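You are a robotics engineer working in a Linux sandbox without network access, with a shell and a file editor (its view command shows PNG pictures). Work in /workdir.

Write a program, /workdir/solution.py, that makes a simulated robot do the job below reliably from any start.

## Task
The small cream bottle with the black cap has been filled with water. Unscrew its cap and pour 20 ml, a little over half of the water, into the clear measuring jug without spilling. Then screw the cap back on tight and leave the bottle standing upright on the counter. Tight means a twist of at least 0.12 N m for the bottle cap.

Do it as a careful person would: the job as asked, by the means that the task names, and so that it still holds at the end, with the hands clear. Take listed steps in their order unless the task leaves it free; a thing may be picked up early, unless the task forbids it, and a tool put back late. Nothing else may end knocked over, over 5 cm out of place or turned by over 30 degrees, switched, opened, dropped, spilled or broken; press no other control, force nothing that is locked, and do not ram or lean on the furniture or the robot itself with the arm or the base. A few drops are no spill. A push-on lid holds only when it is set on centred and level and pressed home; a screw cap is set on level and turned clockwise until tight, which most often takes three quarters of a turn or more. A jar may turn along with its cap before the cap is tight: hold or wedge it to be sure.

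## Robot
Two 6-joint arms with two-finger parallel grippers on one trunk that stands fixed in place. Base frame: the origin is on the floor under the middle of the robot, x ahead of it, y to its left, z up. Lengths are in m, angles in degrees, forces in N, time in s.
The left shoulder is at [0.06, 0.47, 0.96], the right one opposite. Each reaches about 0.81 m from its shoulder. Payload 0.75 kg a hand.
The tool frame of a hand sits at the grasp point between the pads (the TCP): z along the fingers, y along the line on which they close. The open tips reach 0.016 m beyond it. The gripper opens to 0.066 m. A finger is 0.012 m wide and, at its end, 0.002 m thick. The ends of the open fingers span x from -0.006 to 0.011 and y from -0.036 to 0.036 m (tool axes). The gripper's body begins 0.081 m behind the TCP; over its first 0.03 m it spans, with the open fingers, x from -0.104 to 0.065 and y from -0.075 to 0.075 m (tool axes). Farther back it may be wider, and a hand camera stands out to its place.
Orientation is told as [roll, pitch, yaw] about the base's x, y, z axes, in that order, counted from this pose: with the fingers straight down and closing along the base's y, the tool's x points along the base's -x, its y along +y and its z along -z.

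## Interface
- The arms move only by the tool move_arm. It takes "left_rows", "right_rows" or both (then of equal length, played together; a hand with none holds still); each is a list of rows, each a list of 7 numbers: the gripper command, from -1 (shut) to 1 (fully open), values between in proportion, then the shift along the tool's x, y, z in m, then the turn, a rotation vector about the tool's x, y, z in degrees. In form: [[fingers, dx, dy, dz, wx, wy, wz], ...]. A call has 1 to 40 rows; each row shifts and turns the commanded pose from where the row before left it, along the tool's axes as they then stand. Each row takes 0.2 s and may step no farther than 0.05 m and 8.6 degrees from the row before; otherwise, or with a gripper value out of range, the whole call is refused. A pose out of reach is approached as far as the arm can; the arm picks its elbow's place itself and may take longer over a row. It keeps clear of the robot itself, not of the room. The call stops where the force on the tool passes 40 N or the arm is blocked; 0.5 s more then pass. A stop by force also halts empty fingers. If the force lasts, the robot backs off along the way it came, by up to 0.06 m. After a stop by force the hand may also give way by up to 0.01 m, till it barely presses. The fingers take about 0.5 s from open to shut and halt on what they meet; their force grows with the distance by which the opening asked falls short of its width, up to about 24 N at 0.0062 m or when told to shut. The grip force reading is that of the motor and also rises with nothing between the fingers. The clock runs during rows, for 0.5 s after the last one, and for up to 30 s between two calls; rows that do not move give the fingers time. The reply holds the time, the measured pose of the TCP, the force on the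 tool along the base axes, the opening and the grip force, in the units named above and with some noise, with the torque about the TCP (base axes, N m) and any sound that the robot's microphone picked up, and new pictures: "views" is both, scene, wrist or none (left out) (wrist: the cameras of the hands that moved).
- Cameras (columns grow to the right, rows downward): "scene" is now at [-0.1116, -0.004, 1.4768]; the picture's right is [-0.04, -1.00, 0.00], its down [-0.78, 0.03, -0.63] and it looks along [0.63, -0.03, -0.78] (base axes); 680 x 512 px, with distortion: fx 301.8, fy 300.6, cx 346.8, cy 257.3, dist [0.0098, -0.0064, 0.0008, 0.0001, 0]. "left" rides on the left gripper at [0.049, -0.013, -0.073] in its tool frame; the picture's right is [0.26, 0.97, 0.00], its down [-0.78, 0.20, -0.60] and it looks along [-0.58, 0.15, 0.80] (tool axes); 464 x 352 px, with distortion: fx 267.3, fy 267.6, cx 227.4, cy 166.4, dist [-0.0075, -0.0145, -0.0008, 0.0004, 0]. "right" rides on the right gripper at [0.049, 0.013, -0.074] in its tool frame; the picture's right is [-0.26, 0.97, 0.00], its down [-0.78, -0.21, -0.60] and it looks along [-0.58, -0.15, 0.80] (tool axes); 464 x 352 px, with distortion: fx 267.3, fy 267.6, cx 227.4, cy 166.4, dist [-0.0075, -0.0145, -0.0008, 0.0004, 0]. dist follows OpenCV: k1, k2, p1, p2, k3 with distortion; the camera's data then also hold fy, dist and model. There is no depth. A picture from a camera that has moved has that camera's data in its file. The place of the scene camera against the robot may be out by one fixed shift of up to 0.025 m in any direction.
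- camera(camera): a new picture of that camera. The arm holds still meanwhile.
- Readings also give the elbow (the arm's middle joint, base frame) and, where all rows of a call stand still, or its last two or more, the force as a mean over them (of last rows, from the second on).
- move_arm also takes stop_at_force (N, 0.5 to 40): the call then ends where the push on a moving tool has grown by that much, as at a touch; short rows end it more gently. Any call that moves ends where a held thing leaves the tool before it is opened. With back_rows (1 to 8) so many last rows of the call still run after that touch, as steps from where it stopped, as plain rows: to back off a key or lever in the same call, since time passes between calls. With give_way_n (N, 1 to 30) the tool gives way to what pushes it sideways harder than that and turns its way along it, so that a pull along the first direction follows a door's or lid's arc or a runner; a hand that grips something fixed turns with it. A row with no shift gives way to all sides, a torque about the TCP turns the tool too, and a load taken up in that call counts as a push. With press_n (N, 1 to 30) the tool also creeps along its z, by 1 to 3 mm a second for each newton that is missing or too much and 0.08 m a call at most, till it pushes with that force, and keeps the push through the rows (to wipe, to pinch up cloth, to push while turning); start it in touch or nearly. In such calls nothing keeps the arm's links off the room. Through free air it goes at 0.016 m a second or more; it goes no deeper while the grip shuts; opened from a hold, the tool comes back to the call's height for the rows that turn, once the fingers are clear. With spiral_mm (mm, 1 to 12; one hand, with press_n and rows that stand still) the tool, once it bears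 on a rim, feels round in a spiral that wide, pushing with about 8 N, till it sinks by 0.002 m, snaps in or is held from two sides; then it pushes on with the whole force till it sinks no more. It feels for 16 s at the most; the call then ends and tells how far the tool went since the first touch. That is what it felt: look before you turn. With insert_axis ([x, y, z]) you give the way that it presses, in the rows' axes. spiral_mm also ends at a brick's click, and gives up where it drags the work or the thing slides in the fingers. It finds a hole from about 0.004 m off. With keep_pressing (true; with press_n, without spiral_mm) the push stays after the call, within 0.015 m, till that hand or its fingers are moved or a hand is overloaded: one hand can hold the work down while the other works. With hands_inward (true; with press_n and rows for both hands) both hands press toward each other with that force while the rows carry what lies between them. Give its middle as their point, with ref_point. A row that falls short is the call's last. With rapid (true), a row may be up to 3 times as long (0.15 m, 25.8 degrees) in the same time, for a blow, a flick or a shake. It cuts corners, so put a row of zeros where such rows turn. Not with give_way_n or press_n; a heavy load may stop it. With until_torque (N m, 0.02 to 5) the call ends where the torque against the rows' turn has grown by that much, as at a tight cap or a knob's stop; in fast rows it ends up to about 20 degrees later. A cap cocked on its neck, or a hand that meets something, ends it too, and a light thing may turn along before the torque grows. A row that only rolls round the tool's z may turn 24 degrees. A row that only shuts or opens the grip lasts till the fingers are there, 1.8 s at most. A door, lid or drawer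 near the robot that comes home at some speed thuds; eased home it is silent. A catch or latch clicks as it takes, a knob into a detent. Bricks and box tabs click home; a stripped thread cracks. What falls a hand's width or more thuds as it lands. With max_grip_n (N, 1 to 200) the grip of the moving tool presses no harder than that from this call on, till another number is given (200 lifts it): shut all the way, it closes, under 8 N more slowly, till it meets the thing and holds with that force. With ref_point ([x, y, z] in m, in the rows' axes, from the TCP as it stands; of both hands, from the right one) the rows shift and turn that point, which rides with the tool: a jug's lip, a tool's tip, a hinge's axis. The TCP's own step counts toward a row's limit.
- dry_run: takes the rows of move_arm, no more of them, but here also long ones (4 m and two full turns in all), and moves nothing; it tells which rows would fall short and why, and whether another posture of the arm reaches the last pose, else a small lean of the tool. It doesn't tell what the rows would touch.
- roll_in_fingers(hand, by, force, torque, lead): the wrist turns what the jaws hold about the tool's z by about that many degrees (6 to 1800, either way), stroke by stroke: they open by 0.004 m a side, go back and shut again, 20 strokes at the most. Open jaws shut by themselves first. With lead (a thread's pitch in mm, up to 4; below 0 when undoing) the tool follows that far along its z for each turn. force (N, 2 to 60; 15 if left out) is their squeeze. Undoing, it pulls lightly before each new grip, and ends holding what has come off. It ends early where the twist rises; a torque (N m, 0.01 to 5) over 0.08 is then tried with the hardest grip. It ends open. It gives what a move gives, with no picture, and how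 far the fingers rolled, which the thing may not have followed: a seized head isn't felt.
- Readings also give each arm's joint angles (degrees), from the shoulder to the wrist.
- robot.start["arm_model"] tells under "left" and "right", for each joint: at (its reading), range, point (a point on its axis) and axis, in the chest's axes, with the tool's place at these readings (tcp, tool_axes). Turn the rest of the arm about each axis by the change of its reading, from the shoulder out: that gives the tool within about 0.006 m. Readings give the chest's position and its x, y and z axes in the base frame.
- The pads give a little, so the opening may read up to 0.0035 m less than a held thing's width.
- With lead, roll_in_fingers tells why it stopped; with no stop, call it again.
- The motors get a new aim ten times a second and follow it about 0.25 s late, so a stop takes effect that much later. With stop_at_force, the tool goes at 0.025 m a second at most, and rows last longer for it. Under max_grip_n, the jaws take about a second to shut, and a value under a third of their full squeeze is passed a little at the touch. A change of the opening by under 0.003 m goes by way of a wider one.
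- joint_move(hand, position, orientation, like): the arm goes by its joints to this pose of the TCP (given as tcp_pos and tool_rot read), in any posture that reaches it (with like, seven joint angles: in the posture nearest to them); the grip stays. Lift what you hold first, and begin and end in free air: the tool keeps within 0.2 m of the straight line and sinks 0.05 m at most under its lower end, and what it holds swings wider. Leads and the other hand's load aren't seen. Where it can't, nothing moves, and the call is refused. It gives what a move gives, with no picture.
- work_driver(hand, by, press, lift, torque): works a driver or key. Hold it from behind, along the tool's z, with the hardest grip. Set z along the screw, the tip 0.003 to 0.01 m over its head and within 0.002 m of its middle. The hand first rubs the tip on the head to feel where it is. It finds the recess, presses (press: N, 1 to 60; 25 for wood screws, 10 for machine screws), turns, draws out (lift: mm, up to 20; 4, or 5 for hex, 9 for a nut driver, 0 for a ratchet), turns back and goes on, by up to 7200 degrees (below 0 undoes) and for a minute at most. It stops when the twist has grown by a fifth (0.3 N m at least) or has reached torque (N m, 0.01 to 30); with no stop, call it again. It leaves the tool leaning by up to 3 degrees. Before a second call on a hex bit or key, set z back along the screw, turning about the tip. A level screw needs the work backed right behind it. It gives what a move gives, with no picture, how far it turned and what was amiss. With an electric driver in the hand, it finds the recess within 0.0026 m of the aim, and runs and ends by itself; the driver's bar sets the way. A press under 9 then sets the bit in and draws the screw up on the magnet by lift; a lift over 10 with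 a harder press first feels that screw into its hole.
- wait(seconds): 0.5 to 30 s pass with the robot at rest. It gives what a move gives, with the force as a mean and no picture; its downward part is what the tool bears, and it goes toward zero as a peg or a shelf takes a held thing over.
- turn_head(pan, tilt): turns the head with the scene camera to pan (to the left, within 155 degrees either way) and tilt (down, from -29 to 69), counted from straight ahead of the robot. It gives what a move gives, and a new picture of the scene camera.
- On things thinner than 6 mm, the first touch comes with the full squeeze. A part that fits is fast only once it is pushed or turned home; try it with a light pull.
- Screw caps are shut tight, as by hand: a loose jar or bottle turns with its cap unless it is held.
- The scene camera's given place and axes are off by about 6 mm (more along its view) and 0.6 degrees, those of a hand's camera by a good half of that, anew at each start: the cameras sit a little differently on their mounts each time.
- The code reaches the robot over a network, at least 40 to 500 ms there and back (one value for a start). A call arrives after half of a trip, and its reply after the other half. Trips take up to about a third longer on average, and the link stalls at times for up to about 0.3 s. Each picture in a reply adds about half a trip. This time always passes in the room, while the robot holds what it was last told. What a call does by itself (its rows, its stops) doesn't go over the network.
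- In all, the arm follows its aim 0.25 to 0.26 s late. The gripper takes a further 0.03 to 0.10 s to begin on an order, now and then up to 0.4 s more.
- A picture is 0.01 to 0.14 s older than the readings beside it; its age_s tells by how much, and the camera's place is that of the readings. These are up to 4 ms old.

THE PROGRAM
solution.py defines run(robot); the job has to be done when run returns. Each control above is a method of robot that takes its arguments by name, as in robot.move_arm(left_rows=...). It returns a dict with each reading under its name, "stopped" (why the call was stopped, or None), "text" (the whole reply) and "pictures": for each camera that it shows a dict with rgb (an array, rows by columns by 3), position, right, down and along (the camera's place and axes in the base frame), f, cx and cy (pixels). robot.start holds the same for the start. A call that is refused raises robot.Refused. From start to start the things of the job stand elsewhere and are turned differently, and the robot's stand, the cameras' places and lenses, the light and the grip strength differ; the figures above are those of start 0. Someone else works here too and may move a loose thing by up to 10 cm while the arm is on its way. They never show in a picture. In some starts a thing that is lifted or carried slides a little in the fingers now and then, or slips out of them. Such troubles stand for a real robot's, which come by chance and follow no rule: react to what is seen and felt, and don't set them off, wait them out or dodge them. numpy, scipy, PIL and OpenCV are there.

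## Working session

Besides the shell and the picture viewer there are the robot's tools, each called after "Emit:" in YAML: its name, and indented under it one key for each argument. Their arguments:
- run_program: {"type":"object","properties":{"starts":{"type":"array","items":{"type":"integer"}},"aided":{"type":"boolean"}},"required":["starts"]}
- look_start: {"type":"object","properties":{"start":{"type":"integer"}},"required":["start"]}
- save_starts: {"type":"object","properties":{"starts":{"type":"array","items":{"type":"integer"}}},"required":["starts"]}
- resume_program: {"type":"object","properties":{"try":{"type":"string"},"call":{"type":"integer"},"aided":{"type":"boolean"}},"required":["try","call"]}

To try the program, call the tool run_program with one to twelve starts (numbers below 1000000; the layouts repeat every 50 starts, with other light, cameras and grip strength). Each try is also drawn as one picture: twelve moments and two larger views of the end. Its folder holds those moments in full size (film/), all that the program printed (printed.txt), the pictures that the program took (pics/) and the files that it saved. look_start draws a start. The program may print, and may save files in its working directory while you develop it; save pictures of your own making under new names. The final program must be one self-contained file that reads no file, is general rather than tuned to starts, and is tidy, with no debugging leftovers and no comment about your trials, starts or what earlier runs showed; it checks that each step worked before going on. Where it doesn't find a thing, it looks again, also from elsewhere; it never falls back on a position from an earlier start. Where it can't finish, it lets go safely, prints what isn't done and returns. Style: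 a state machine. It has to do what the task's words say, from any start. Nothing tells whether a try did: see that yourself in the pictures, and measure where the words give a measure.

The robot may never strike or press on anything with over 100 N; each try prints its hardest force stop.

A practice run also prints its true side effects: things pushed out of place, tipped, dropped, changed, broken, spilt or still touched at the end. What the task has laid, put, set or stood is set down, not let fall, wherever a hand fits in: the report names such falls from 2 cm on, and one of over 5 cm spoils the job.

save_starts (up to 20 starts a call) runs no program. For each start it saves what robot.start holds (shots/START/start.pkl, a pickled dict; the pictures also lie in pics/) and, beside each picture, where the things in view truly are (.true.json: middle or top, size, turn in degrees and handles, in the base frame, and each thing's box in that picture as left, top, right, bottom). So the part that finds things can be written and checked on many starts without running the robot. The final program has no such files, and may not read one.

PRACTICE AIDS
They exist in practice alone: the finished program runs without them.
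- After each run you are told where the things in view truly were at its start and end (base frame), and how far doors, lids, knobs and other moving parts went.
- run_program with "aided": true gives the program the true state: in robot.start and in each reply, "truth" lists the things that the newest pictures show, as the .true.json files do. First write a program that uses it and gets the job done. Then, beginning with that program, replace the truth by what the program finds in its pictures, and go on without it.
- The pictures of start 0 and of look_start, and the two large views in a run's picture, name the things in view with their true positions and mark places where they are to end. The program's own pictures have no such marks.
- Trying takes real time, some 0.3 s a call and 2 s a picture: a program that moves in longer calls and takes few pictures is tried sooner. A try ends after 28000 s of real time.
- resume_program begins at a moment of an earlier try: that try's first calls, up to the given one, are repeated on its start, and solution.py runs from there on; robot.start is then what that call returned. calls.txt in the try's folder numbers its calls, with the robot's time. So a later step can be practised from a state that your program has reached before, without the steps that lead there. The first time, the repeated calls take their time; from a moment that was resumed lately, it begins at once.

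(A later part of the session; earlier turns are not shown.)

View /workdir/tmp/a.png

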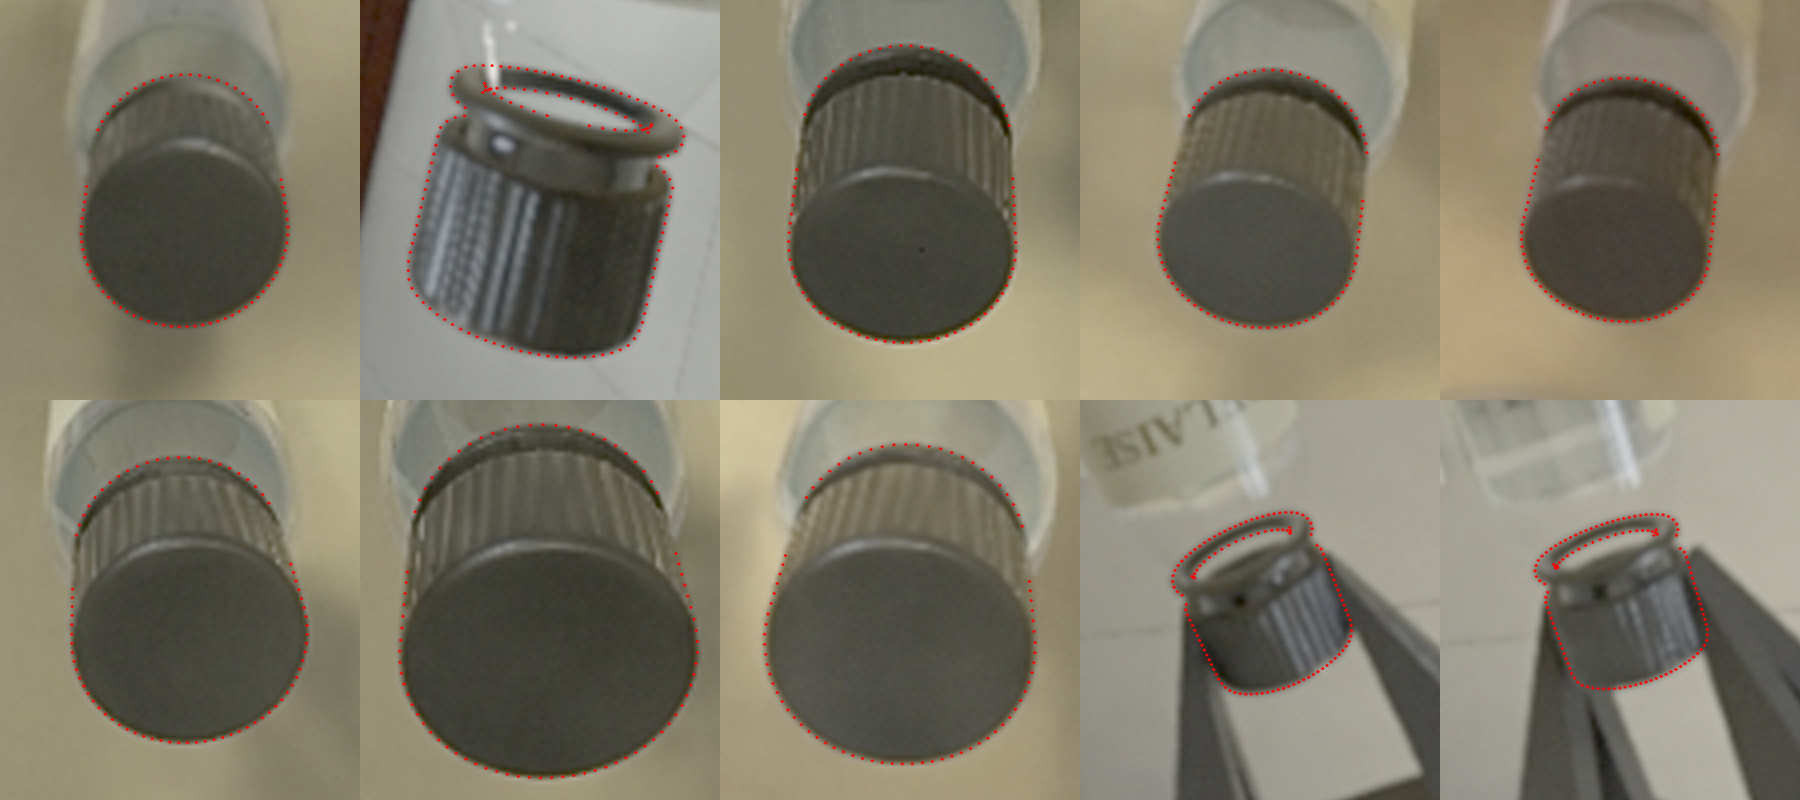

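```bash
cd /workdir; ls -la . src tmp runs | head -120; cat src/a_geometry.py src/b_arm.py
```

```text
.:
total 56
drwxr-xr-x  9 agent agent 4096 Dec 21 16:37 .
drwxr-xr-x 22 root  root  4096 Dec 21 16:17 ..
drwxr-xr-x  2 agent agent 4096 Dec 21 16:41 __pycache__
-rw-r--r--  1 agent agent  738 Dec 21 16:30 dev.py
-rw-r--r--  1 agent agent 2058 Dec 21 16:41 exp.py
drwxr-xr-x  2 agent agent 4096 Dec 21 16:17 pics
drwxr-xr-x 14 agent agent 4096 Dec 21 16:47 runs
drwxr-xr-x 32 agent agent 4096 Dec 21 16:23 shots
-rw-r--r--  1 agent agent 1084 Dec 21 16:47 solution.py
drwxr-xr-x  2 agent agent 4096 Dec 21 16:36 src
drwxr-xr-x  3 agent agent 4096 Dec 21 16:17 start0
drwxr-xr-x  2 agent agent 4096 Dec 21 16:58 tmp
-rw-r--r--  1 agent agent 1992 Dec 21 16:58 tools_l.py
-rw-r--r--  1 agent agent  618 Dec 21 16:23 tools_m.py

runs:
total 56
drwxr-xr-x 14 agent agent 4096 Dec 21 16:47 .
drwxr-xr-x  9 agent agent 4096 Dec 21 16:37 ..
drwxr-xr-x  3 agent agent 4096 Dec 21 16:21 002_start1
drwxr-xr-x  4 agent agent 4096 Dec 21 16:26 004_start0
drwxr-xr-x  4 agent agent 4096 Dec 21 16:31 005_start1
drwxr-xr-x  4 agent agent 4096 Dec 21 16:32 005_start11
drwxr-xr-x  4 agent agent 4096 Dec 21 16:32 005_start2
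drwxr-xr-x  4 agent agent 4096 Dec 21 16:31 005_start5
drwxr-xr-x  4 agent agent 4096 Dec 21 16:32 005_start7
drwxr-xr-x  4 agent agent 4096 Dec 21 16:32 005_start9
drwxr-xr-x  4 agent agent 4096 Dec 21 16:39 006_start2
drwxr-xr-x  4 agent agent 4096 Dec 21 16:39 006_start7
drwxr-xr-x  4 agent agent 4096 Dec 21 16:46 007_start2
drwxr-xr-x  4 agent agent 4096 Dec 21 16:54 008_start2

src:
total 36
drwxr-xr-x 2 agent agent 4096 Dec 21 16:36 .
drwxr-xr-x 9 agent agent 4096 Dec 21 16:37 ..
-rw-r--r-- 1 agent agent 3538 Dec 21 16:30 a_geometry.py
-rw-r--r-- 1 agent agent 5122 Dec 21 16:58 b_arm.py
-rw-r--r-- 1 agent agent 8696 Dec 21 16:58 c_view.py
-rw-r--r-- 1 agent agent 1880 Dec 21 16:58 d_shapes.py

tmp:
total 79340
drwxr-xr-x 2 agent agent     4096 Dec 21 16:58 .
drwxr-xr-x 9 agent agent     4096 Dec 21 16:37 ..
-rw-r--r-- 1 agent agent  1289865 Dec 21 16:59 a.png
-rw-r--r-- 1 agent agent     1186 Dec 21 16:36 cap1.py
-rw-r--r-- 1 agent agent     3479 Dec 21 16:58 cap2.py
-rw-r--r-- 1 agent agent      709 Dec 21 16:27 f.py
-rw-r--r-- 1 agent agent 68643299 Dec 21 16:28 fd.pkl
-rw-r--r-- 1 agent agent     1846 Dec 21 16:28 fing.py
-rw-r--r-- 1 agent agent     3920 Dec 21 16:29 fing2.py
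-rw-r--r-- 1 agent agent     4911 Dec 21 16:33 fing3.py
-rw-r--r-- 1 agent agent     2727 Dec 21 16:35 fing4.py
-rw-r--r-- 1 agent agent     1538 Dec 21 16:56 fing5.py
-rw-r--r-- 1 agent agent      948 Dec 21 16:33 fr.py
-rw-r--r-- 1 agent agent  3782061 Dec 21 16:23 m0.png
-rw-r--r-- 1 agent agent  3804096 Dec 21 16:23 m1.png
-rw-r--r-- 1 agent agent  3669768 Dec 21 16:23 m2.png
import cv2
import numpy as np
from scipy.ndimage import map_coordinates
from scipy.spatial.transform import Rotation

X, Y, Z = np.eye(3)
FINGERS_DOWN = np.diag([-1.0, 1.0, -1.0])


def unit(v):
    return v / np.linalg.norm(v, axis=-1, keepdims=True)


def turn(vector):
    """Rotation matrix of a rotation vector in degrees."""
    return cv2.Rodrigues(np.radians(np.asarray(vector, float)))[0]


def turn_vector(matrix):
    return Rotation.from_matrix(matrix).as_rotvec(degrees=True)


def angle_between(a, b):
    return np.degrees(np.arctan2(np.linalg.norm(np.cross(a, b)), a @ b))


def swing(a, b):
    """The shortest rotation that takes direction a to direction b."""
    axis = np.cross(a, b)
    size = np.linalg.norm(axis)
    return turn(axis / size * angle_between(a, b)) if size > 1e-9 else np.eye(3)


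class Pose:
    """A rigid transform; `@` applies it to another pose or to points."""

    def __init__(self, p=(0, 0, 0), R=np.eye(3)):
        self.p, self.R = np.array(p, float), np.array(R, float)

    def __matmul__(self, other):
        if isinstance(other, Pose):
            return Pose(self.p + self.R @ other.p, self.R @ other.R)
        return np.asarray(other) @ self.R.T + self.p

    @property
    def inv(self):
        return Pose(-self.R.T @ self.p, self.R.T)

    @property
    def axis(self):
        return self.R[:, 2]

    def shifted(self, by):
        return Pose(self.p + by, self.R)

    def toward(self, other, part):
        spin = turn_vector(self.R.T @ other.R)
        return Pose(self.p + part * (other.p - self.p), self.R @ turn(part * spin))


class Kinematics:
    """Forward and inverse kinematics of one arm, from the robot's own arm model."""

    JOINTS = [0, 1, 3, 4, 5, 6]

    def __init__(self, model, chest):
        def pick(key):
            return np.array(model[key], float)[self.JOINTS]

        self.zero, self.limits = pick("at"), pick("range")
        self.points, self.axes = chest @ pick("point"), unit(pick("axis") @ chest.R.T)
        tool_axes = Rotation.from_matrix(np.array(model["tool_axes"]).T).as_matrix()
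        self.tool = chest @ Pose(model["tcp"], tool_axes)
        self.shoulder = self.points[1]

    def solve(self, joints):
        """The tool's pose and the Jacobian (m and rad per rad) at these joint angles."""
        chain, points, axes = Pose(), [], []
        for point, axis, angle in zip(self.points, self.axes, joints - self.zero):
            points.append(chain @ point)
            axes.append(chain.R @ axis)
            R = turn(axis * angle)
            chain = chain @ Pose(point - R @ point, R)
        tool = chain @ self.tool
        return tool, np.hstack([np.cross(axes, tool.p - np.array(points)), axes]).T

    def forward(self, joints):
        return self.solve(joints)[0]

    def inverse(self, pose, seed):
        """Joint angles near the seed that give this pose, or None if it is out of reach."""
        joints = np.array(seed, float)
        weight = np.array([1, 1, 1, 0.2, 0.2, 0.2])
        for _ in range(60):
            tool, jacobian = self.solve(joints)
            error = weight * np.r_[pose.p - tool.p, np.radians(turn_vector(pose.R @ tool.R.T))]
            if np.linalg.norm(error) < 2e-5:
                break
            J = weight[:, None] * jacobian
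            step = np.degrees(np.linalg.solve(J.T @ J + 2e-5 * np.eye(6), J.T @ error))
            joints = np.clip(joints + step * min(1, 20 / np.abs(step).max()), *self.limits.T)
        return joints if np.linalg.norm(error) < 1e-3 else None


class Arm:
    """One arm: keeps track of the commanded pose and turns goals into rows."""

    # How far each joint trails its command (degrees), and its sag.
    FRICTION = np.array([0.17, 0.65, 0.5, 0.22, 0.28, 0.3])
    SAG = np.array([0.0, -0.2, -0.3, 0.0, 0.1, 0.0])
    CLOSE_ENOUGH = np.array([0.08, 0.08, 0.1, 0.2, 0.15, 0.3])

    def __init__(self, job, side):
        self.job, self.side = job, side
        start = job.reading
        chest = Pose(start["chest position"], np.array(start["chest axes"]).T)
        self.kin = Kinematics(start["arm_model"][side], chest)
        self.aim = self.pose
        self.grip = 1.0
        self.given_mount = self.pose.inv @ View(start["pictures"][side]).pose
        self.mount = self.given_mount

    def read(self, name):
        return np.array(self.job.reading[f"{self.side}_{name}"], float)

    @property
    def pose(self):
        R = Rotation.from_euler("xyz", self.read("tool_rot"), degrees=True).as_matrix()
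        return Pose(self.read("tcp_pos"), R @ FINGERS_DOWN)

    @property
    def joints(self):
        return self.read("joint angles")[Kinematics.JOINTS]

    @property
    def gap(self):
        return float(self.read("finger_gap"))

    def look(self):
        """A new picture of the hand's camera, placed in the tool frame."""
        view = View(self.job.call("camera", camera=self.side)["pictures"][self.side], self.mount)
        for finger in finger_solids(self.gap):
            view.hide(finger)
        return view

    def facing(self, point, lean, roll=0.0):
        """A tool pose in the arm's own plane: leaning out from straight down, rolled about its z."""
        out = point - self.kin.shoulder
        yaw = np.degrees(np.arctan2(out[1], out[0]))
        return Pose(point, turn(yaw * Z) @ turn(-lean * Y) @ FINGERS_DOWN @ turn(roll * Z))

    def posture(self, pose):
        """The elbow-up joint angles for a pose, with the forearm near its plane, or None."""
        wrist = pose.p - 0.2 * pose.axis - self.kin.shoulder
        heading = np.degrees(np.arctan2(wrist[1], wrist[0]))
        plain = self.facing(pose.p, angle_between(pose.axis, -Z))
        roll = turn_vector(plain.R.T @ pose.R)[2]
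        sign = self.kin.axes[0, 2]
        lean = angle_between(pose.axis, -Z)
        for seed_roll in (roll, -roll):
            joints = self.kin.inverse(pose, [sign * heading, 10, 90, 0, 80 - 1.2 * lean, -sign * seed_roll])
            if joints is not None and abs(joints[3]) < 80:
                return joints
        return None

    def play(self, poses, **options):
        rows = []
        for pose in poses:
            step = self.aim.inv @ pose
            rows.append([self.grip, *step.p.tolist(), *turn_vector(step.R).tolist()])
            self.aim = pose
        for i in range(0, len(rows), 40):
            reply = self.job.call("move_arm", **{self.side + "_rows": rows[i:i + 40]}, **options)
            if reply["stopped"]:
                self.aim = self.pose
                break
        return reply

    def follow(self, path, step, spin, **options):
        """Move along path(0..1), easing in and out, in rows of at most this step and spin."""
        samples = [path(part) for part in np.linspace(0, 1, 13)]
        moves = [a.inv @ b for a, b in zip(samples, samples[1:])]
        need = 12 * max(max(np.linalg.norm(m.p) / step, np.linalg.norm(turn_vector(m.R)) / spin) for m in moves)
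        count = int(np.ceil(need)) + (3 if need > 2 else 1)
        speed = np.minimum(np.minimum(np.arange(count), np.arange(count)[::-1]) + 1, 3)
        poses = [path(part) for part in np.cumsum(speed) / speed.sum()]
        return self.play(poses + poses[-1:], **options)

    def line(self, goal, step=0.02, spin=6, **options):
        start = self.aim
        return self.follow(lambda part: start.toward(goal, part), step, spin, **options)

    def sweep(self, goal, step=0.04, spin=7.5, **options):
        """Go to a far pose by even motion of all joints."""
        first, last = self.kin.inverse(self.aim, self.joints), self.posture(goal)
        return self.follow(lambda part: self.kin.forward(first + part * (last - first)), step, spin, **options)

    def settle(self, goal, within=0.001, tries=4, step=0.012):
        """Bring the measured pose to a near goal, leading each joint by its friction."""
        for attempt in range(tries):
            miss = self.pose.inv @ goal
            if np.linalg.norm(miss.p) < within and np.linalg.norm(turn_vector(miss.R)) < 500 * within:
                return True
            now = self.kin.inverse(self.pose, self.joints)
            wanted, aimed = self.kin.inverse(goal, now), self.kin.inverse(self.aim, now)
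            error, way = wanted - now, np.sign(wanted - now)
            lead = way * np.maximum(self.FRICTION, way * (aimed - now - self.SAG)) + self.SAG
            aimed = np.where(np.abs(error) > self.CLOSE_ENOUGH, wanted + lead, aimed)
            self.line(self.kin.forward(aimed), step)
        return False

    def fingers(self, grip, **options):
        self.grip = grip
        return self.play([self.aim] * 2, **options)
```

```bash
cd /workdir; cat src/c_view.py src/d_shapes.py
```

```text
class View:
    """A picture together with the pose of its camera in some frame."""

    def __init__(self, picture, pose=None):
        self.picture = picture
        self.rgb = np.asarray(picture["rgb"], np.float32)
        self.gray = self.rgb.mean(axis=2)
        self.focal = np.array([picture["f"], picture.get("fy", picture["f"])])
        self.centre = np.array([picture["cx"], picture["cy"]])
        self.dist = np.array(picture.get("dist", np.zeros(5)), float)
        axes = np.column_stack([picture["right"], picture["down"], picture["along"]])
        self.free = np.ones(self.gray.shape, np.uint8)
        self.pose = pose or Pose(picture["position"], Rotation.from_matrix(axes).as_matrix())

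    def distort(self, x, y):
        k1, k2, p1, p2, k3 = self.dist
        r2 = np.minimum(x * x + y * y, 3.0)
        radial = 1 + r2 * (k1 + r2 * (k2 + r2 * k3))
        return np.stack([x * radial + 2 * p1 * x * y + p2 * (r2 + 2 * x * x),
                         y * radial + 2 * p2 * x * y + p1 * (r2 + 2 * y * y)], axis=-1)

    def project(self, points):
        seen = self.pose.inv @ points
        depth = np.maximum(seen[..., 2], 1e-3)
        return self.distort(seen[..., 0] / depth, seen[..., 1] / depth) * self.focal + self.centre

    def ray(self, pixels):
        wanted = (np.asarray(pixels, float) - self.centre) / self.focal
        flat = wanted
        for _ in range(4):
            flat = flat + wanted - self.distort(flat[..., 0], flat[..., 1])
        return unit(np.concatenate([flat, np.ones_like(flat[..., :1])], axis=-1)) @ self.pose.R.T

    def at_height(self, pixels, height):
        ray = self.ray(pixels)
        return self.pose.p + ray * (height - self.pose.p[2]) / ray[..., 2:]

    def shows(self, pixels, margin=2):
        size = np.array(self.gray.shape[::-1])
        within = np.all((pixels >= margin) & (pixels <= size - 1 - margin), axis=-1)
        column, row = np.moveaxis(np.clip(pixels, 0, size - 1).round().astype(int), -1, 0)
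        return within & (self.free[row, column] > 0)

    def hide(self, points, margin=2):
        """Mark the convex solid spanned by these points as blocking the view."""
        corners = cv2.convexHull(np.clip(self.project(points), -5000, 5000).round().astype(np.int32))
        cv2.fillConvexPoly(self.free, corners, 0)
        cv2.polylines(self.free, [corners], True, 0, 2 * margin)

    def sample(self, pixels, image=None):
        image = self.gray if image is None else image
        return map_coordinates(image, [pixels[..., 1], pixels[..., 0]], order=1, mode="nearest")


class Outline:
    """Points on the edge of a dark shape, with the edge's direction and the way outward."""

    def __init__(self, points, along, outward):
        self.points = points
        self.along = np.broadcast_to(along, points.shape)
        self.outward = np.broadcast_to(outward, points.shape)

    @staticmethod
    def join(parts):
        return Outline(*(np.vstack([getattr(part, key) for part in parts])
                         for key in ("points", "along", "outward")))

    def only(self, keep):
        return Outline(self.points[keep], self.along[keep], self.outward[keep])

    def in_picture(self, view, pose):
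        """Pixels of the points and the picture's outward normals there."""
        pixels = view.project(pose @ self.points)
        along = unit(view.project(pose @ (self.points + 1e-4 * self.along)) - pixels + 1e-12)
        outward = view.project(pose @ (self.points + 1e-4 * self.outward)) - pixels
        normals = along[:, ::-1] * [1, -1]
        return pixels, normals * np.sign(np.sum(normals * outward, axis=1, keepdims=True))


def find_edges(view, pixels, normals, reach):
    """Offset along each normal, and height, of the clearest step from dark to bright."""
    steps = np.arange(-reach - 2, reach + 2.01, 0.25)
    line = pixels[:, None] + steps[:, None] * normals[:, None]
    aside = (normals[:, ::-1] * [1, -1])[:, None]
    profile = sum(view.sample(line + k * aside) for k in (-1, 0, 1)) / 3
    rise, steps = profile[:, 8:] - profile[:, :-8], steps[4:-4]
    merit = rise / np.sqrt(profile[:, :-8] + 20) * np.exp(-0.25 * (steps / reach) ** 2)
    best = merit[:, 4:-4].argmax(axis=1) + 4
    window = best[:, None] + np.arange(-4, 5)
    near = np.take_along_axis(rise, window, axis=1)
    height = near.max(axis=1)
    weight = np.maximum(near - 0.7 * height[:, None], 0) + 1e-9
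    return np.sum(weight * steps[window], axis=1) / weight.sum(axis=1), height


def nudged(pose, change):
    return pose @ Pose(change[:3], turn(change[3:]))


def fit_outline(view, shape, pose, spread, reaches=(5, 4, 3, 2, 2), prior=None):
    """Fit a shape's pose to the picture's edges.

    shape(view, pose) gives the Outline; spread tells how far the pose may lie from the prior
    (m and degrees, in the shape's axes). Gives the pose and the share of the outline found.
    """
    prior, spread = prior or pose, np.array(spread, float)
    nudges = np.diag([1e-5] * 3 + [1e-2] * 3)
    share = 0.0
    for reach in reaches:
        outline = shape(view, pose)
        pixels, normals = outline.in_picture(view, pose)
        shown = view.shows(pixels)
        if shown.sum() < 8:
            return pose, 0.0
        points, pixels, normals = outline.points[shown], pixels[shown], normals[shown]
        offsets, heights = find_edges(view, pixels, normals, reach)
        J = np.stack([np.sum((view.project(nudged(pose, n) @ points) - pixels) * normals, axis=1)
                      / n.max() for n in nudges], axis=1) * spread
        back = pose.inv @ prior
        home = np.r_[back.p, turn_vector(back.R)] / spread
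        trust = np.clip((heights - 4) / 12, 0, 1)
        change = np.zeros(6)
        for scale in np.linspace(reach / 2, reach / 5, 6):
            weight = trust / (1 + ((offsets - J @ change) / scale) ** 2) ** 2 / scale ** 2
            change = np.linalg.solve(J.T @ (weight[:, None] * J) + np.eye(6),
                                     J.T @ (weight * offsets) + home)
        share = np.mean((np.abs(offsets - J @ change) < 0.8) & (heights > 8))
        pose = nudged(pose, change * spread)
    return pose, share


def best_shift(view, outline, pose, shifts):
    """Of these shifts of the pose, the one at which the outline is darkest inside against outside."""
    _, normals = outline.in_picture(view, pose)
    pixels = view.project((pose @ outline.points)[None] + shifts[:, None])
    light = np.log(cv2.GaussianBlur(view.gray, (0, 0), 1.0) + 15)
    contrast = view.sample(pixels + 2 * normals, light) - view.sample(pixels - 2 * normals, light)
    score = np.mean(np.clip(contrast, -0.5, 0.5) * view.shows(pixels), axis=1)
    return pose.shifted(shifts[score.argmax()]), score.max()


def grid(*ranges):
    """All points within +-extent at the given step, for each (extent, step)."""
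    axes = [np.arange(-round(extent / step), round(extent / step) + 1) * step for extent, step in ranges]
    return np.stack(np.meshgrid(*axes, indexing="ij"), axis=-1).reshape(-1, len(ranges))


# Straight edges of a finger as the hand's camera sees them, in mm: x, distance behind the
# pad's face and z of both ends, then the way outward.
FINGER_EDGES = [((9.8, 4.89, 9.0), (16.7, 19.36, -25.0), (1, 0, 0)),
                ((-1.96, 0.23, 13.0), (-17.47, 4.51, -30.0), (-1, -1, 0)),
                ((4.5, 0.07, 15.21), (-1.0, 0.0, 14.98), (0, -1, 1))]


def finger_outline(gap):
    parts = []
    for side in (-1, 1):
        for (first, last, outward), count in zip(FINGER_EDGES, (20, 26, 8)):
            flip = np.array([1, side, 1])
            points = np.linspace(first, last, count) / 1000 + [0, gap / 2, 0]
            parts.append(Outline(points * flip, unit(points[-1] - points[0]) * flip, outward * flip))
    return Outline.join(parts)


def finger_solids(gap):
    """Corner points of both fingers in the tool frame."""
    corners = np.array([(8.8, 0, 15.4), (8.8, 2.8, 14), (-1.6, 0, 15), (19.8, 25.7, -40), (-24.7, 6.5, -50),
                        (15, 45, -40), (-24.7, 45, -50)]) / 1000 + [0, gap / 2, 0]
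    return [corners * [1, side, 1] for side in (-1, 1)]


def calibrate_mount(picture, mount, gap):
    """The camera's true pose in the tool frame, from where it sees its own fingers."""
    view, outline = View(picture, Pose()), finger_outline(gap)
    outline = Outline(mount.inv @ outline.points, outline.along @ mount.R, outline.outward @ mount.R)
    shift, _ = best_shift(view, outline, Pose(), grid((0.008, 0.0008), (0.008, 0.0008), (0.014, 0.002)))
    shift, share = fit_outline(view, lambda *_: outline, shift, [0.002, 0.002, 0.004, 0.2, 0.2, 0.3], prior=Pose())
    return mount @ shift.inv, share


def circles(profile, count=48):
    """Points on circles about the z axis, one circle for each (radius, height) in mm."""
    angle = np.linspace(0, 2 * np.pi, count, endpoint=False)
    return np.vstack([np.column_stack([r * np.cos(angle), r * np.sin(angle), np.full(count, z)])
                      for r, z in profile]) / 1000


def hull_outline(view, pose, points, count=90):
    """The silhouette of the convex solid spanned by these points."""
    pixels = view.project(pose @ points)
    corners = cv2.convexHull(pixels.astype(np.float32), returnPoints=False).ravel()
    corners = np.append(corners, corners[0])
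    length = np.r_[0, np.cumsum(np.linalg.norm(np.diff(pixels[corners], axis=0), axis=1) + 1e-6)]
    at = np.interp(np.linspace(0, length[-1], count, endpoint=False), length, np.arange(len(length)))
    first, last = points[corners[at.astype(int)]], points[corners[at.astype(int) + 1]]
    edge = first + (at % 1)[:, None] * (last - first)
    return Outline(edge, unit(last - first), unit(edge - points.mean(axis=0)))


def outside(view, pose, outline, solid, margin=1.5):
    """The part of an outline that is not in front of, or behind, this convex solid."""
    hull = cv2.convexHull(view.project(pose @ solid).astype(np.float32))
    depth = [cv2.pointPolygonTest(hull, tuple(pixel), True) for pixel in view.project(pose @ outline.points)]
    return outline.only(np.array(depth) < -margin)


def hole_outline(view, pose, radius, heights, count=40):
    """The edge of the hole through a flat ring."""
    rims = circles([(radius, z) for z in heights], count).reshape(2, count, 3)
    eye = pose.inv @ view.pose.p
    radial = unit(rims[0] * [1, 1, 0])
    near_side = radial @ unit(eye * [1, 1, 0]) > 0
    points = np.where((near_side == (eye[2] > rims[0, 0, 2]))[:, None], rims[1], rims[0])
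    return Outline(points, np.cross(Z, radial), -radial)
```

```bash
cd /workdir; cat dev.py exp.py tools_l.py tools_m.py; echo ------; cat tmp/cap2.py; echo -----; cat solution.py
```

```text
import pickle,sys,os,time,traceback
import numpy as np
class Rec:
    def __init__(s,robot):
        s._r=robot;s.Refused=robot.Refused;s.start=robot.start;s.log=[('start',{},robot.start)]
    def __getattr__(s,n):
        f=getattr(s._r,n)
        def g(**k):
            r=f(**k);s.log.append((n,k,r));return r
        return g
    def save(s):
        pickle.dump(s.log,open('log.pkl','wb'))
def load(*names):
    import glob
    ns={}
    for f in sorted(glob.glob('/workdir/src/*.py')):
        exec(compile(open(f).read(),f,'exec'),ns)
    return ns
def recorded(fn):
    def run(robot):
        r=Rec(robot)
        try: fn(r)
        except Exception: traceback.print_exc(file=sys.stdout)
        finally: r.save()
    return run
import dev
globals().update(dev.load())
np.set_printoptions(precision=4,suppress=True,linewidth=200)
class Job:
    def __init__(s,robot):
        s.robot=robot;s.reading=dict(robot.start);s.L=Arm(s,'left');s.R=Arm(s,'right')
    def call(s,n,**k):
        r=getattr(s.robot,n)(**k);s.reading.update(r)
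        r['aims']={a.side:(a.aim.p,a.aim.R) for a in (s.L,s.R)}
        r['mounts']={a.side:(a.mount.p,a.mount.R) for a in (s.L,s.R)}
        if r['stopped']: print(n,'STOP',r['stopped'])
        return r
    def truth(s): return {t['name']:t for t in s.reading['truth']}
    def say(s,tag):
        print(len(s.robot.log)-1,tag,*[f"{a.side[0]} {a.pose.p} {a.read('tool_rot')} F{a.read('ft_force')} T{a.read('torque')} gap {a.gap} {a.read('finger_force')}\n     " for a in (s.L,s.R)],[(t['name'][:8],t['centre'],t.get('tilt'),t.get('yaw'),{k:v for k,v in t.items() if k not in ('name','centre','size','yaw','tilt','foot_top_z','handles','box')}) for t in s.reading.get('truth',[]) if 'bottle' in t['name'] or 'jug' in t['name']])
CAP=circles([(11,93),(12,92),(12,78.3)])-[0,0,.093];RING=circles([(11,74.3),(12,73.5),(11,72.7)])-[0,0,.093]
def seecap(A,guess,wide=.03):
    v=A.look();pts=np.vstack([CAP,RING]);shape=lambda v,q:hull_outline(v,q,pts);pose=A.pose.inv@guess
    pose,sc=best_shift(v,shape(v,pose),pose,grid((wide,.001),(wide,.001),(wide*.7,.004))@v.pose.R.T)
    pose,sh=fit_outline(v,shape,pose,[.01]*3+[3,3,.01],(5,4,3,3,2,2));print('cap in tool',pose.p,pose.axis,sc,sh)
    return A.pose@pose
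import pickle,sys
def resumed(robot,run,i):
    Lg=pickle.load(open(f'/workdir/runs/{run}/log.pkl','rb'))
    st=dict(Lg[0][2])
    for n,k,r in Lg[1:i+1]: st.update({a:b for a,b in r.items() if a!='pictures'})
    st['pictures']=Lg[0][2]['pictures']
    full=dict(robot.start);robot.start=Lg[0][2];j=Job(robot);j.reading=st;robot.log[:]=Lg[:i+1]
    for A in (j.L,j.R):
        A.aim=Pose(*st['aims'][A.side]);A.mount=Pose(*st['mounts'][A.side]);A.grip=1 if A.gap>.06 else -1
    return j
def quiet(): sys.stdout=open('out.txt','w',buffering=1)
import pickle,glob,sys
sys.path.insert(0,'/workdir')
from tools_m import *
import dev
def log(d): return pickle.load(open(f'/workdir/runs/{d}/log.pkl','rb'))
def pics(L,cam=None):
    return [(i,c,p,r) for i,(n,k,r) in enumerate(L) for c,p in r.get('pictures',{}).items() if cam in (None,c)]
def bgr(p,gam=1): 
    i=p['rgb'][:,:,::-1].copy()
    return i if gam==1 else (255*(i/255.)**gam).astype('uint8')
def sheet(d,cam=None,lo=1,hi=9999,cols=4,scale=1,gam=.7,out='/workdir/tmp/a.png',ids=None):
    P=[x for x in pics(log(d),cam) if lo<=x[0]<=hi and (ids is None or x[0] in ids)]
    montage([cv2.resize(bgr(p,gam),(464,352),interpolation=cv2.INTER_AREA) for i,c,p,r in P],out,cols,scale,[f'{i} {c}' for i,c,p,r in P])
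def draw(view,outlines,scale=2,gam=.6,crop=None,edges=None):
    im=cv2.resize(bgr(view.picture,gam),None,fx=scale,fy=scale,interpolation=cv2.INTER_CUBIC)
    for k,(o,pose) in enumerate(outlines):
        px=view.project(pose@(o.points if hasattr(o,'points') else o))
        for u in px:
            if np.all(np.abs(u)<3000): cv2.circle(im,tuple(int(v) for v in np.round(((u+.5)*scale-.5)*8)),7,[(0,0,255),(0,255,0),(255,128,0),(0,255,255)][k%4],-1,cv2.LINE_AA,3)
    if crop is not None:
        x,y,w,h=crop;x=int(np.clip(x,0,im.shape[1]/scale-w));y=int(np.clip(y,0,im.shape[0]/scale-h));im=im[int(y*scale):int((y+h)*scale),int(x*scale):int((x+w)*scale)]
    return np.ascontiguousarray(im)
def state(L,i):
    s={}
    for n,k,r in L[:i+1]: s.update(r)
    return s
globals().update(dev.load())
np.set_printoptions(precision=3,suppress=True,linewidth=200)
def tool(st,h): return Pose(st[h+'_tcp_pos'],Rotation.from_euler("xyz",st[h+"_tool_rot"],degrees=True).as_matrix()@FINGERS_DOWN)
def hview(Lg,i,h=None):
    st=state(Lg,i);h=h or list(Lg[i][2]['pictures'])[0];v=View(Lg[i][2]['pictures'][h],Pose(*st['mounts'][h]))
    for f in finger_solids(st[h+'_finger_gap']): v.hide(f)
    return v,st
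def tru(st,n): return [t for t in st['truth'] if n in t['name']][0]
import sys,cv2,numpy as np
def montage(files,out,cols=3,scale=1.0,labels=None):
    ims=[cv2.imread(f) if isinstance(f,str) else f for f in files]
    ims=[cv2.resize(i,None,fx=scale,fy=scale,interpolation=cv2.INTER_AREA if scale<1 else cv2.INTER_CUBIC) for i in ims]
    h=max(i.shape[0] for i in ims);w=max(i.shape[1] for i in ims)
    rows=(len(ims)+cols-1)//cols
    M=np.zeros((rows*h,cols*w,3),np.uint8)
    for k,i in enumerate(ims):
        r,c=divmod(k,cols);M[r*h:r*h+i.shape[0],c*w:c*w+i.shape[1]]=i
        if labels: cv2.putText(M,str(labels[k]),(c*w+4,r*h+16),0,0.5,(0,255,255),1)
    cv2.imwrite(out,M)
------
import sys,json;sys.path.insert(0,'/workdir')
from tools_l import *
data,N=pickle.load(open('tmp/fd.pkl','rb'))
def P(f):
    p=json.load(open(f'runs/004_start0/pics/{f}.json'));p['rgb']=cv2.imread(f'runs/004_start0/pics/{f}.png')[:,:,::-1];return p
# s: cap bottom, bevel r, bevel z, ring z, ring R, ring half, ring hole, ring rounding
def solids(s):
    cap=circles([(12-s[1],0),(12-.3*s[1],-.3*s[2]),(12,-s[2]),(12,s[0]+.4),(11.7,s[0])])
    ring=circles([(s[4]-s[7],s[3]-s[5]),(s[4],s[3]-.3*s[5]),(s[4],s[3]+.3*s[5]),(s[4]-s[7],s[3]+s[5])]);return cap,ring
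def shape(s):
    cap,ring=solids(s)
    def f(v,q):
        a=outside(v,q,hull_outline(v,q,cap),ring);b=outside(v,q,hull_outline(v,q,ring,60),cap);c=outside(v,q,hole_outline(v,q,s[6],(s[3]-s[5]*.6,s[3]+s[5]*.6)),cap,2)
        return Outline.join([a,b,c])
    return f
s=np.array([-14.7,1,1,-19.7,12,.9,9.4,.8]);V=[]
M,sh=calibrate_mount(P('005_left'),Pose(*N['left']),.066)
for f in ('005_left','047_left','052_left'):
    p=P(f);v=View(p);t=v.pose@Pose(*N['left']).inv;V.append([View(p,M),t.inv@Pose([.241,.228,.893])])
for st in (2,7,9):
    Lg=log(f'005_start{st}');M,_=calibrate_mount(Lg[6][2]['pictures']['left'],Pose(*N['left']),.066)
    for i in (12,13,14): V.append([View(Lg[i][2]['pictures']['left'],M),tool(state(Lg,i),'left').inv@Pose(np.array(tru(Lg[0][2],'cap')['centre'])+[0,0,.007])])
for d in ('006_start2','006_start7'):
    Lg=log(d)
    for i,c,p,r in pics(Lg,'left')[1:4]: v,st=hview(Lg,i);V.append([v,tool(st,'left').inv@Pose(np.array(tru(Lg[0][2],'cap')['centre'])+[0,0,.007])])
Lg=log('007_start2')
for i in (30,38):
    v,st=hview(Lg,i);V.append([v,tool(st,'right').inv@Pose(tool(st,'left').p+[-.023,.004,0])])
for x in V:
    v,q=x;q,sc=best_shift(v,shape(s)(v,q),q,grid((.025,.001),(.025,.001),(.02,.003))@v.pose.R.T);x[1],sh=fit_outline(v,shape(s),q,[.01]*3+[6,6,.01],(5,4,3,3,2,2))
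for it in range(8):
    A=np.eye(8)/.5**2;B=np.zeros(8)
    for x in V:
        v,q=x;q,sh=fit_outline(v,shape(s),q,[.01]*3+[6,6,.01],(2,2));x[1]=q
        o=shape(s)(v,q);px,n=o.in_picture(v,q);off,h=find_edges(v,px,n,2);w=v.shows(px)*np.clip((h-4)/12,0,1)/(1+(off/.5)**2)**2/.3**2
        Jp=np.stack([np.sum((v.project(nudged(q,d)@o.points)-px)*n,1)/d.max() for d in np.diag([1e-5]*3+[1e-2]*3)[:5]],1)
        Js=[]
        for k in range(8):
            s2=s.copy();s2[k]+=.1;cap,ring=solids(s2)
            o2=Outline.join([hull_outline(v,q,cap,1500),hull_outline(v,q,ring,1500),hole_outline(v,q,s2[6],(s2[3]-s2[5]*.6,s2[3]+s2[5]*.6),1000)])
            cap,ring=solids(s);o1=Outline.join([hull_outline(v,q,cap,1500),hull_outline(v,q,ring,1500),hole_outline(v,q,s[6],(s[3]-s[5]*.6,s[3]+s[5]*.6),1000)])
            from scipy.spatial import cKDTree
            p1=v.project(q@o1.points);p2=v.project(q@o2.points);Js.append(np.sum((p2[cKDTree(p2).query(px)[1]]-p1[cKDTree(p1).query(px)[1]])*n,1)/.1)
        Js=np.array(Js).T;Hpp=Jp.T@(w[:,None]*Jp)+np.diag([0,0,0,.03,.03]);Hps=Jp.T@(w[:,None]*Js);K=np.linalg.solve(Hpp,Hps)
        A+=Js.T@(w[:,None]*Js)-Hps.T@K;B+=Js.T@(w*off)-K.T@(Jp.T@(w*off))
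    s=s+np.linalg.solve(A,B);print(s,np.sqrt(np.diag(np.linalg.inv(A))) if it==7 else '')
for v,q in V: print(q.p*1000,q.axis,round(fit_outline(v,shape(s),q,[.01]*3+[6,6,.01],(2,))[1],2))
def pic(v,q):
    c=v.project(q@np.array([0,0,-.01]));return draw(v,[(shape(s)(v,q),q)],4,.5,crop=(c[0]-45,c[1]-50,90,100))
montage([pic(v,q) for v,q in [V[k] for k in (1,2,5,8,11,13,14,17,18,19)]],'tmp/a.png',5)
-----
import sys;sys.path.insert(0,'/workdir')
from exp import *
@dev.recorded
def run(robot):
    quiet()
    j=resumed(robot,'007_start2',73);L,R=j.L,j.R
    L.line(L.aim@Pose([0,0,-.02]));L.look();R.look()
    L.line(L.aim@Pose([0,0,-.01],turn(150*Z)));L.look();R.look()
    L.sweep(L.facing(np.array([.25,.4,1.15]),0));R.look()
    jug=np.array(j.truth()['measuring jug']['centre']) if 'measuring jug' in j.truth() else np.array([.398,-.151,.87])
    jug=np.array([.398,-.151,.87])-.015*np.array([np.cos(1.31),np.sin(1.31),0])
    g=R.facing(np.r_[jug[:2],1.04],90);g=R.facing(g.p-.05*g.R[:,1],90)
    R.sweep(g,step=.02);R.look();j.call('turn_head',pan=-10,tilt=45)
    for a in (70,76,80,83,86):
        R.line(g@Pose(R=turn(-(a-10)*Z)),spin=5)
        r=R.line(g@Pose(R=turn(-a*Z)),spin=1.5);j.say(f'tilt {a}');R.look();j.call('camera',camera='scene')
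        r2=j.call('wait',seconds=4);j.say('waited')
        for x in (r,r2): print([l for l in x['text'].split('\n') if not l.startswith(('left','right','chest','head'))])
        R.line(g,spin=5);j.call('wait',seconds=1);R.look()
```

View /workdir/start0/pics/000_scene.png

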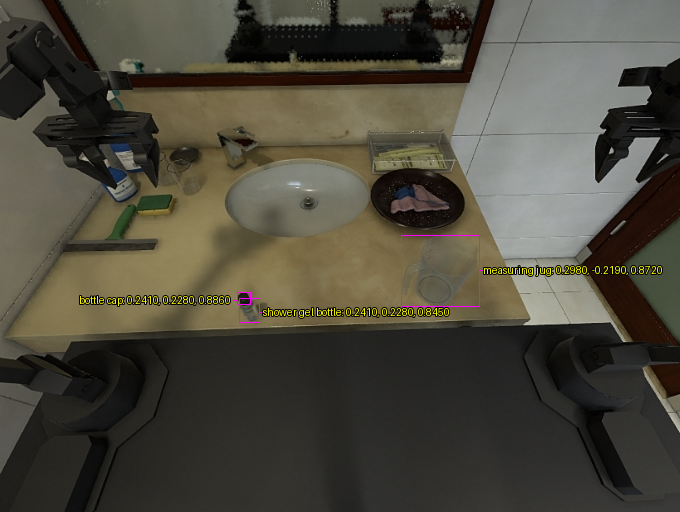

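```bash
cd /workdir; ls runs/007_start2 runs/007_start2/* | head -80; cat runs/007_start2/calls.txt | cut -c1-160 | head -90; ls runs/008_start2; cat runs/007_start2/solution.py 2>/dev/null
```

```text
runs/007_start2/calls.txt
runs/007_start2/film.png
runs/007_start2/log.pkl
runs/007_start2/out.txt
runs/007_start2/printed.txt
runs/007_start2/solution.py

runs/007_start2:
calls.txt
film
film.png
log.pkl
out.txt
pics
printed.txt
solution.py

runs/007_start2/film:
00_0s.png
01_12s.png
02_24s.png
03_35s.png
04_46s.png
05_60s.png
06_67s.png
07_81s.png
08_93s.png
09_108s.png
10_123s.png
11_133s.png

runs/007_start2/pics:
031_scene.json
031_scene.png
039_right.json
039_right.png
041_right.json
041_right.png
044_right.json
044_right.png
046_right.json
046_right.png
049_right.json
049_right.png
051_right.json
051_right.png
054_right.json
054_right.png
062_right.json
062_right.png
068_right.json
068_right.png
069_left.json
069_left.png
072_right.json
072_right.png
073_left.json
073_left.png
075_left.json
075_left.png
078_left.json
078_left.png
088_right.json
088_right.png
090_left.json
090_left.png
092_right.json
092_right.png
093_left.json
093_left.png
1 2.1 s move_arm
2 4.8 s move_arm
3 5.1 s camera
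4 9.1 s move_arm
5 9.4 s camera
6 11.9 s move_arm
7 13.2 s move_arm
8 14.7 s move_arm
9 16.1 s move_arm
10 16.4 s camera
11 18.0 s move_arm
12 18.2 s camera
13 20.6 s move_arm
14 23.8 s move_arm
15 24.0 s camera
16 29.7 s move_arm
17 29.9 s camera
18 32.5 s move_arm
19 34.0 s move_arm
20 35.4 s move_arm
21 36.9 s move_arm
22 37.2 s camera
23 37.8 s camera
24 39.5 s turn_head
25 42.3 s move_arm
26 43.8 s move_arm
27 45.4 s move_arm
28 46.9 s move_arm
29 52.8 s move_arm
30 53.1 s camera
31 56.3 s move_arm
32 56.7 s camera
33 59.9 s move_arm
34 60.2 s camera
35 63.4 s move_arm
36 63.8 s camera
37 67.0 s move_arm
38 67.3 s camera
39 70.5 s move_arm
40 70.9 s camera
41 74.1 s move_arm
42 74.5 s camera
43 80.5 s move_arm
44 83.3 s move_arm
45 85.0 s move_arm
46 86.5 s move_arm
47 88.2 s move_arm
48 88.6 s camera
49 91.2 s move_arm
50 92.8 s move_arm
51 94.3 s move_arm
52 96.0 s move_arm
53 96.3 s camera
54 96.8 s camera
55 98.8 s move_arm
56 99.2 s camera
57 99.7 s camera
58 101.3 s move_arm
59 101.6 s camera
60 107.7 s move_arm
61 108.0 s camera
62 109.6 s move_arm
63 112.9 s move_arm
64 116.2 s move_arm
65 119.4 s move_arm
66 122.7 s move_arm
67 125.9 s move_arm
68 129.2 s move_arm
69 129.5 s camera
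70 130.0 s camera
71 131.7 s move_arm
72 132.0 s camera
73 132.5 s camera
calls.txt
film
film.png
log.pkl
out.txt
pics
printed.txt
solution.py
import sys;sys.path.insert(0,'/workdir')
from exp import *
@dev.recorded
def run(robot):
    quiet()
    j=resumed(robot,'006_start2',24);L,R=j.L,j.R
    v=View(robot.log[22][2]['pictures']['right'],R.mount)
    ring=R.pose@(v.pose.p+v.ray([293.5,166.])*.149);print('ring',ring,R.pose.inv@ring)
    g=R.facing(ring-[0,0,.073-.040],90)
    R.settle(g.shifted(-.08*g.axis+[0,0,.02]))
    h=L.aim
    for roll in (-120,-80,-40,0,40,80,120):
        L.line(h@Pose(R=turn(roll*Z)));R.look()
    L.line(h)
    R.settle(g.shifted(-.03*g.axis));R.look()
    R.settle(g);R.look();L.look();j.say('around')
    R.fingers(-1);R.look();L.look();j.say('both')
    L.fingers(.3);L.look();j.say('released')
    L.line(h@Pose(R=turn(120*Z)));L.look()
    L.fingers(-1);j.say('regrip')
    for k in range(6):
        r=L.line(L.aim@Pose([0,0,-.0004],turn(-45*Z)));j.say('turn');print(r['text'][-300:] if k==0 else '')
    R.look();L.look()
    L.line(L.aim@Pose([0,0,-.01]));j.say('lift');R.look();L.look()
```

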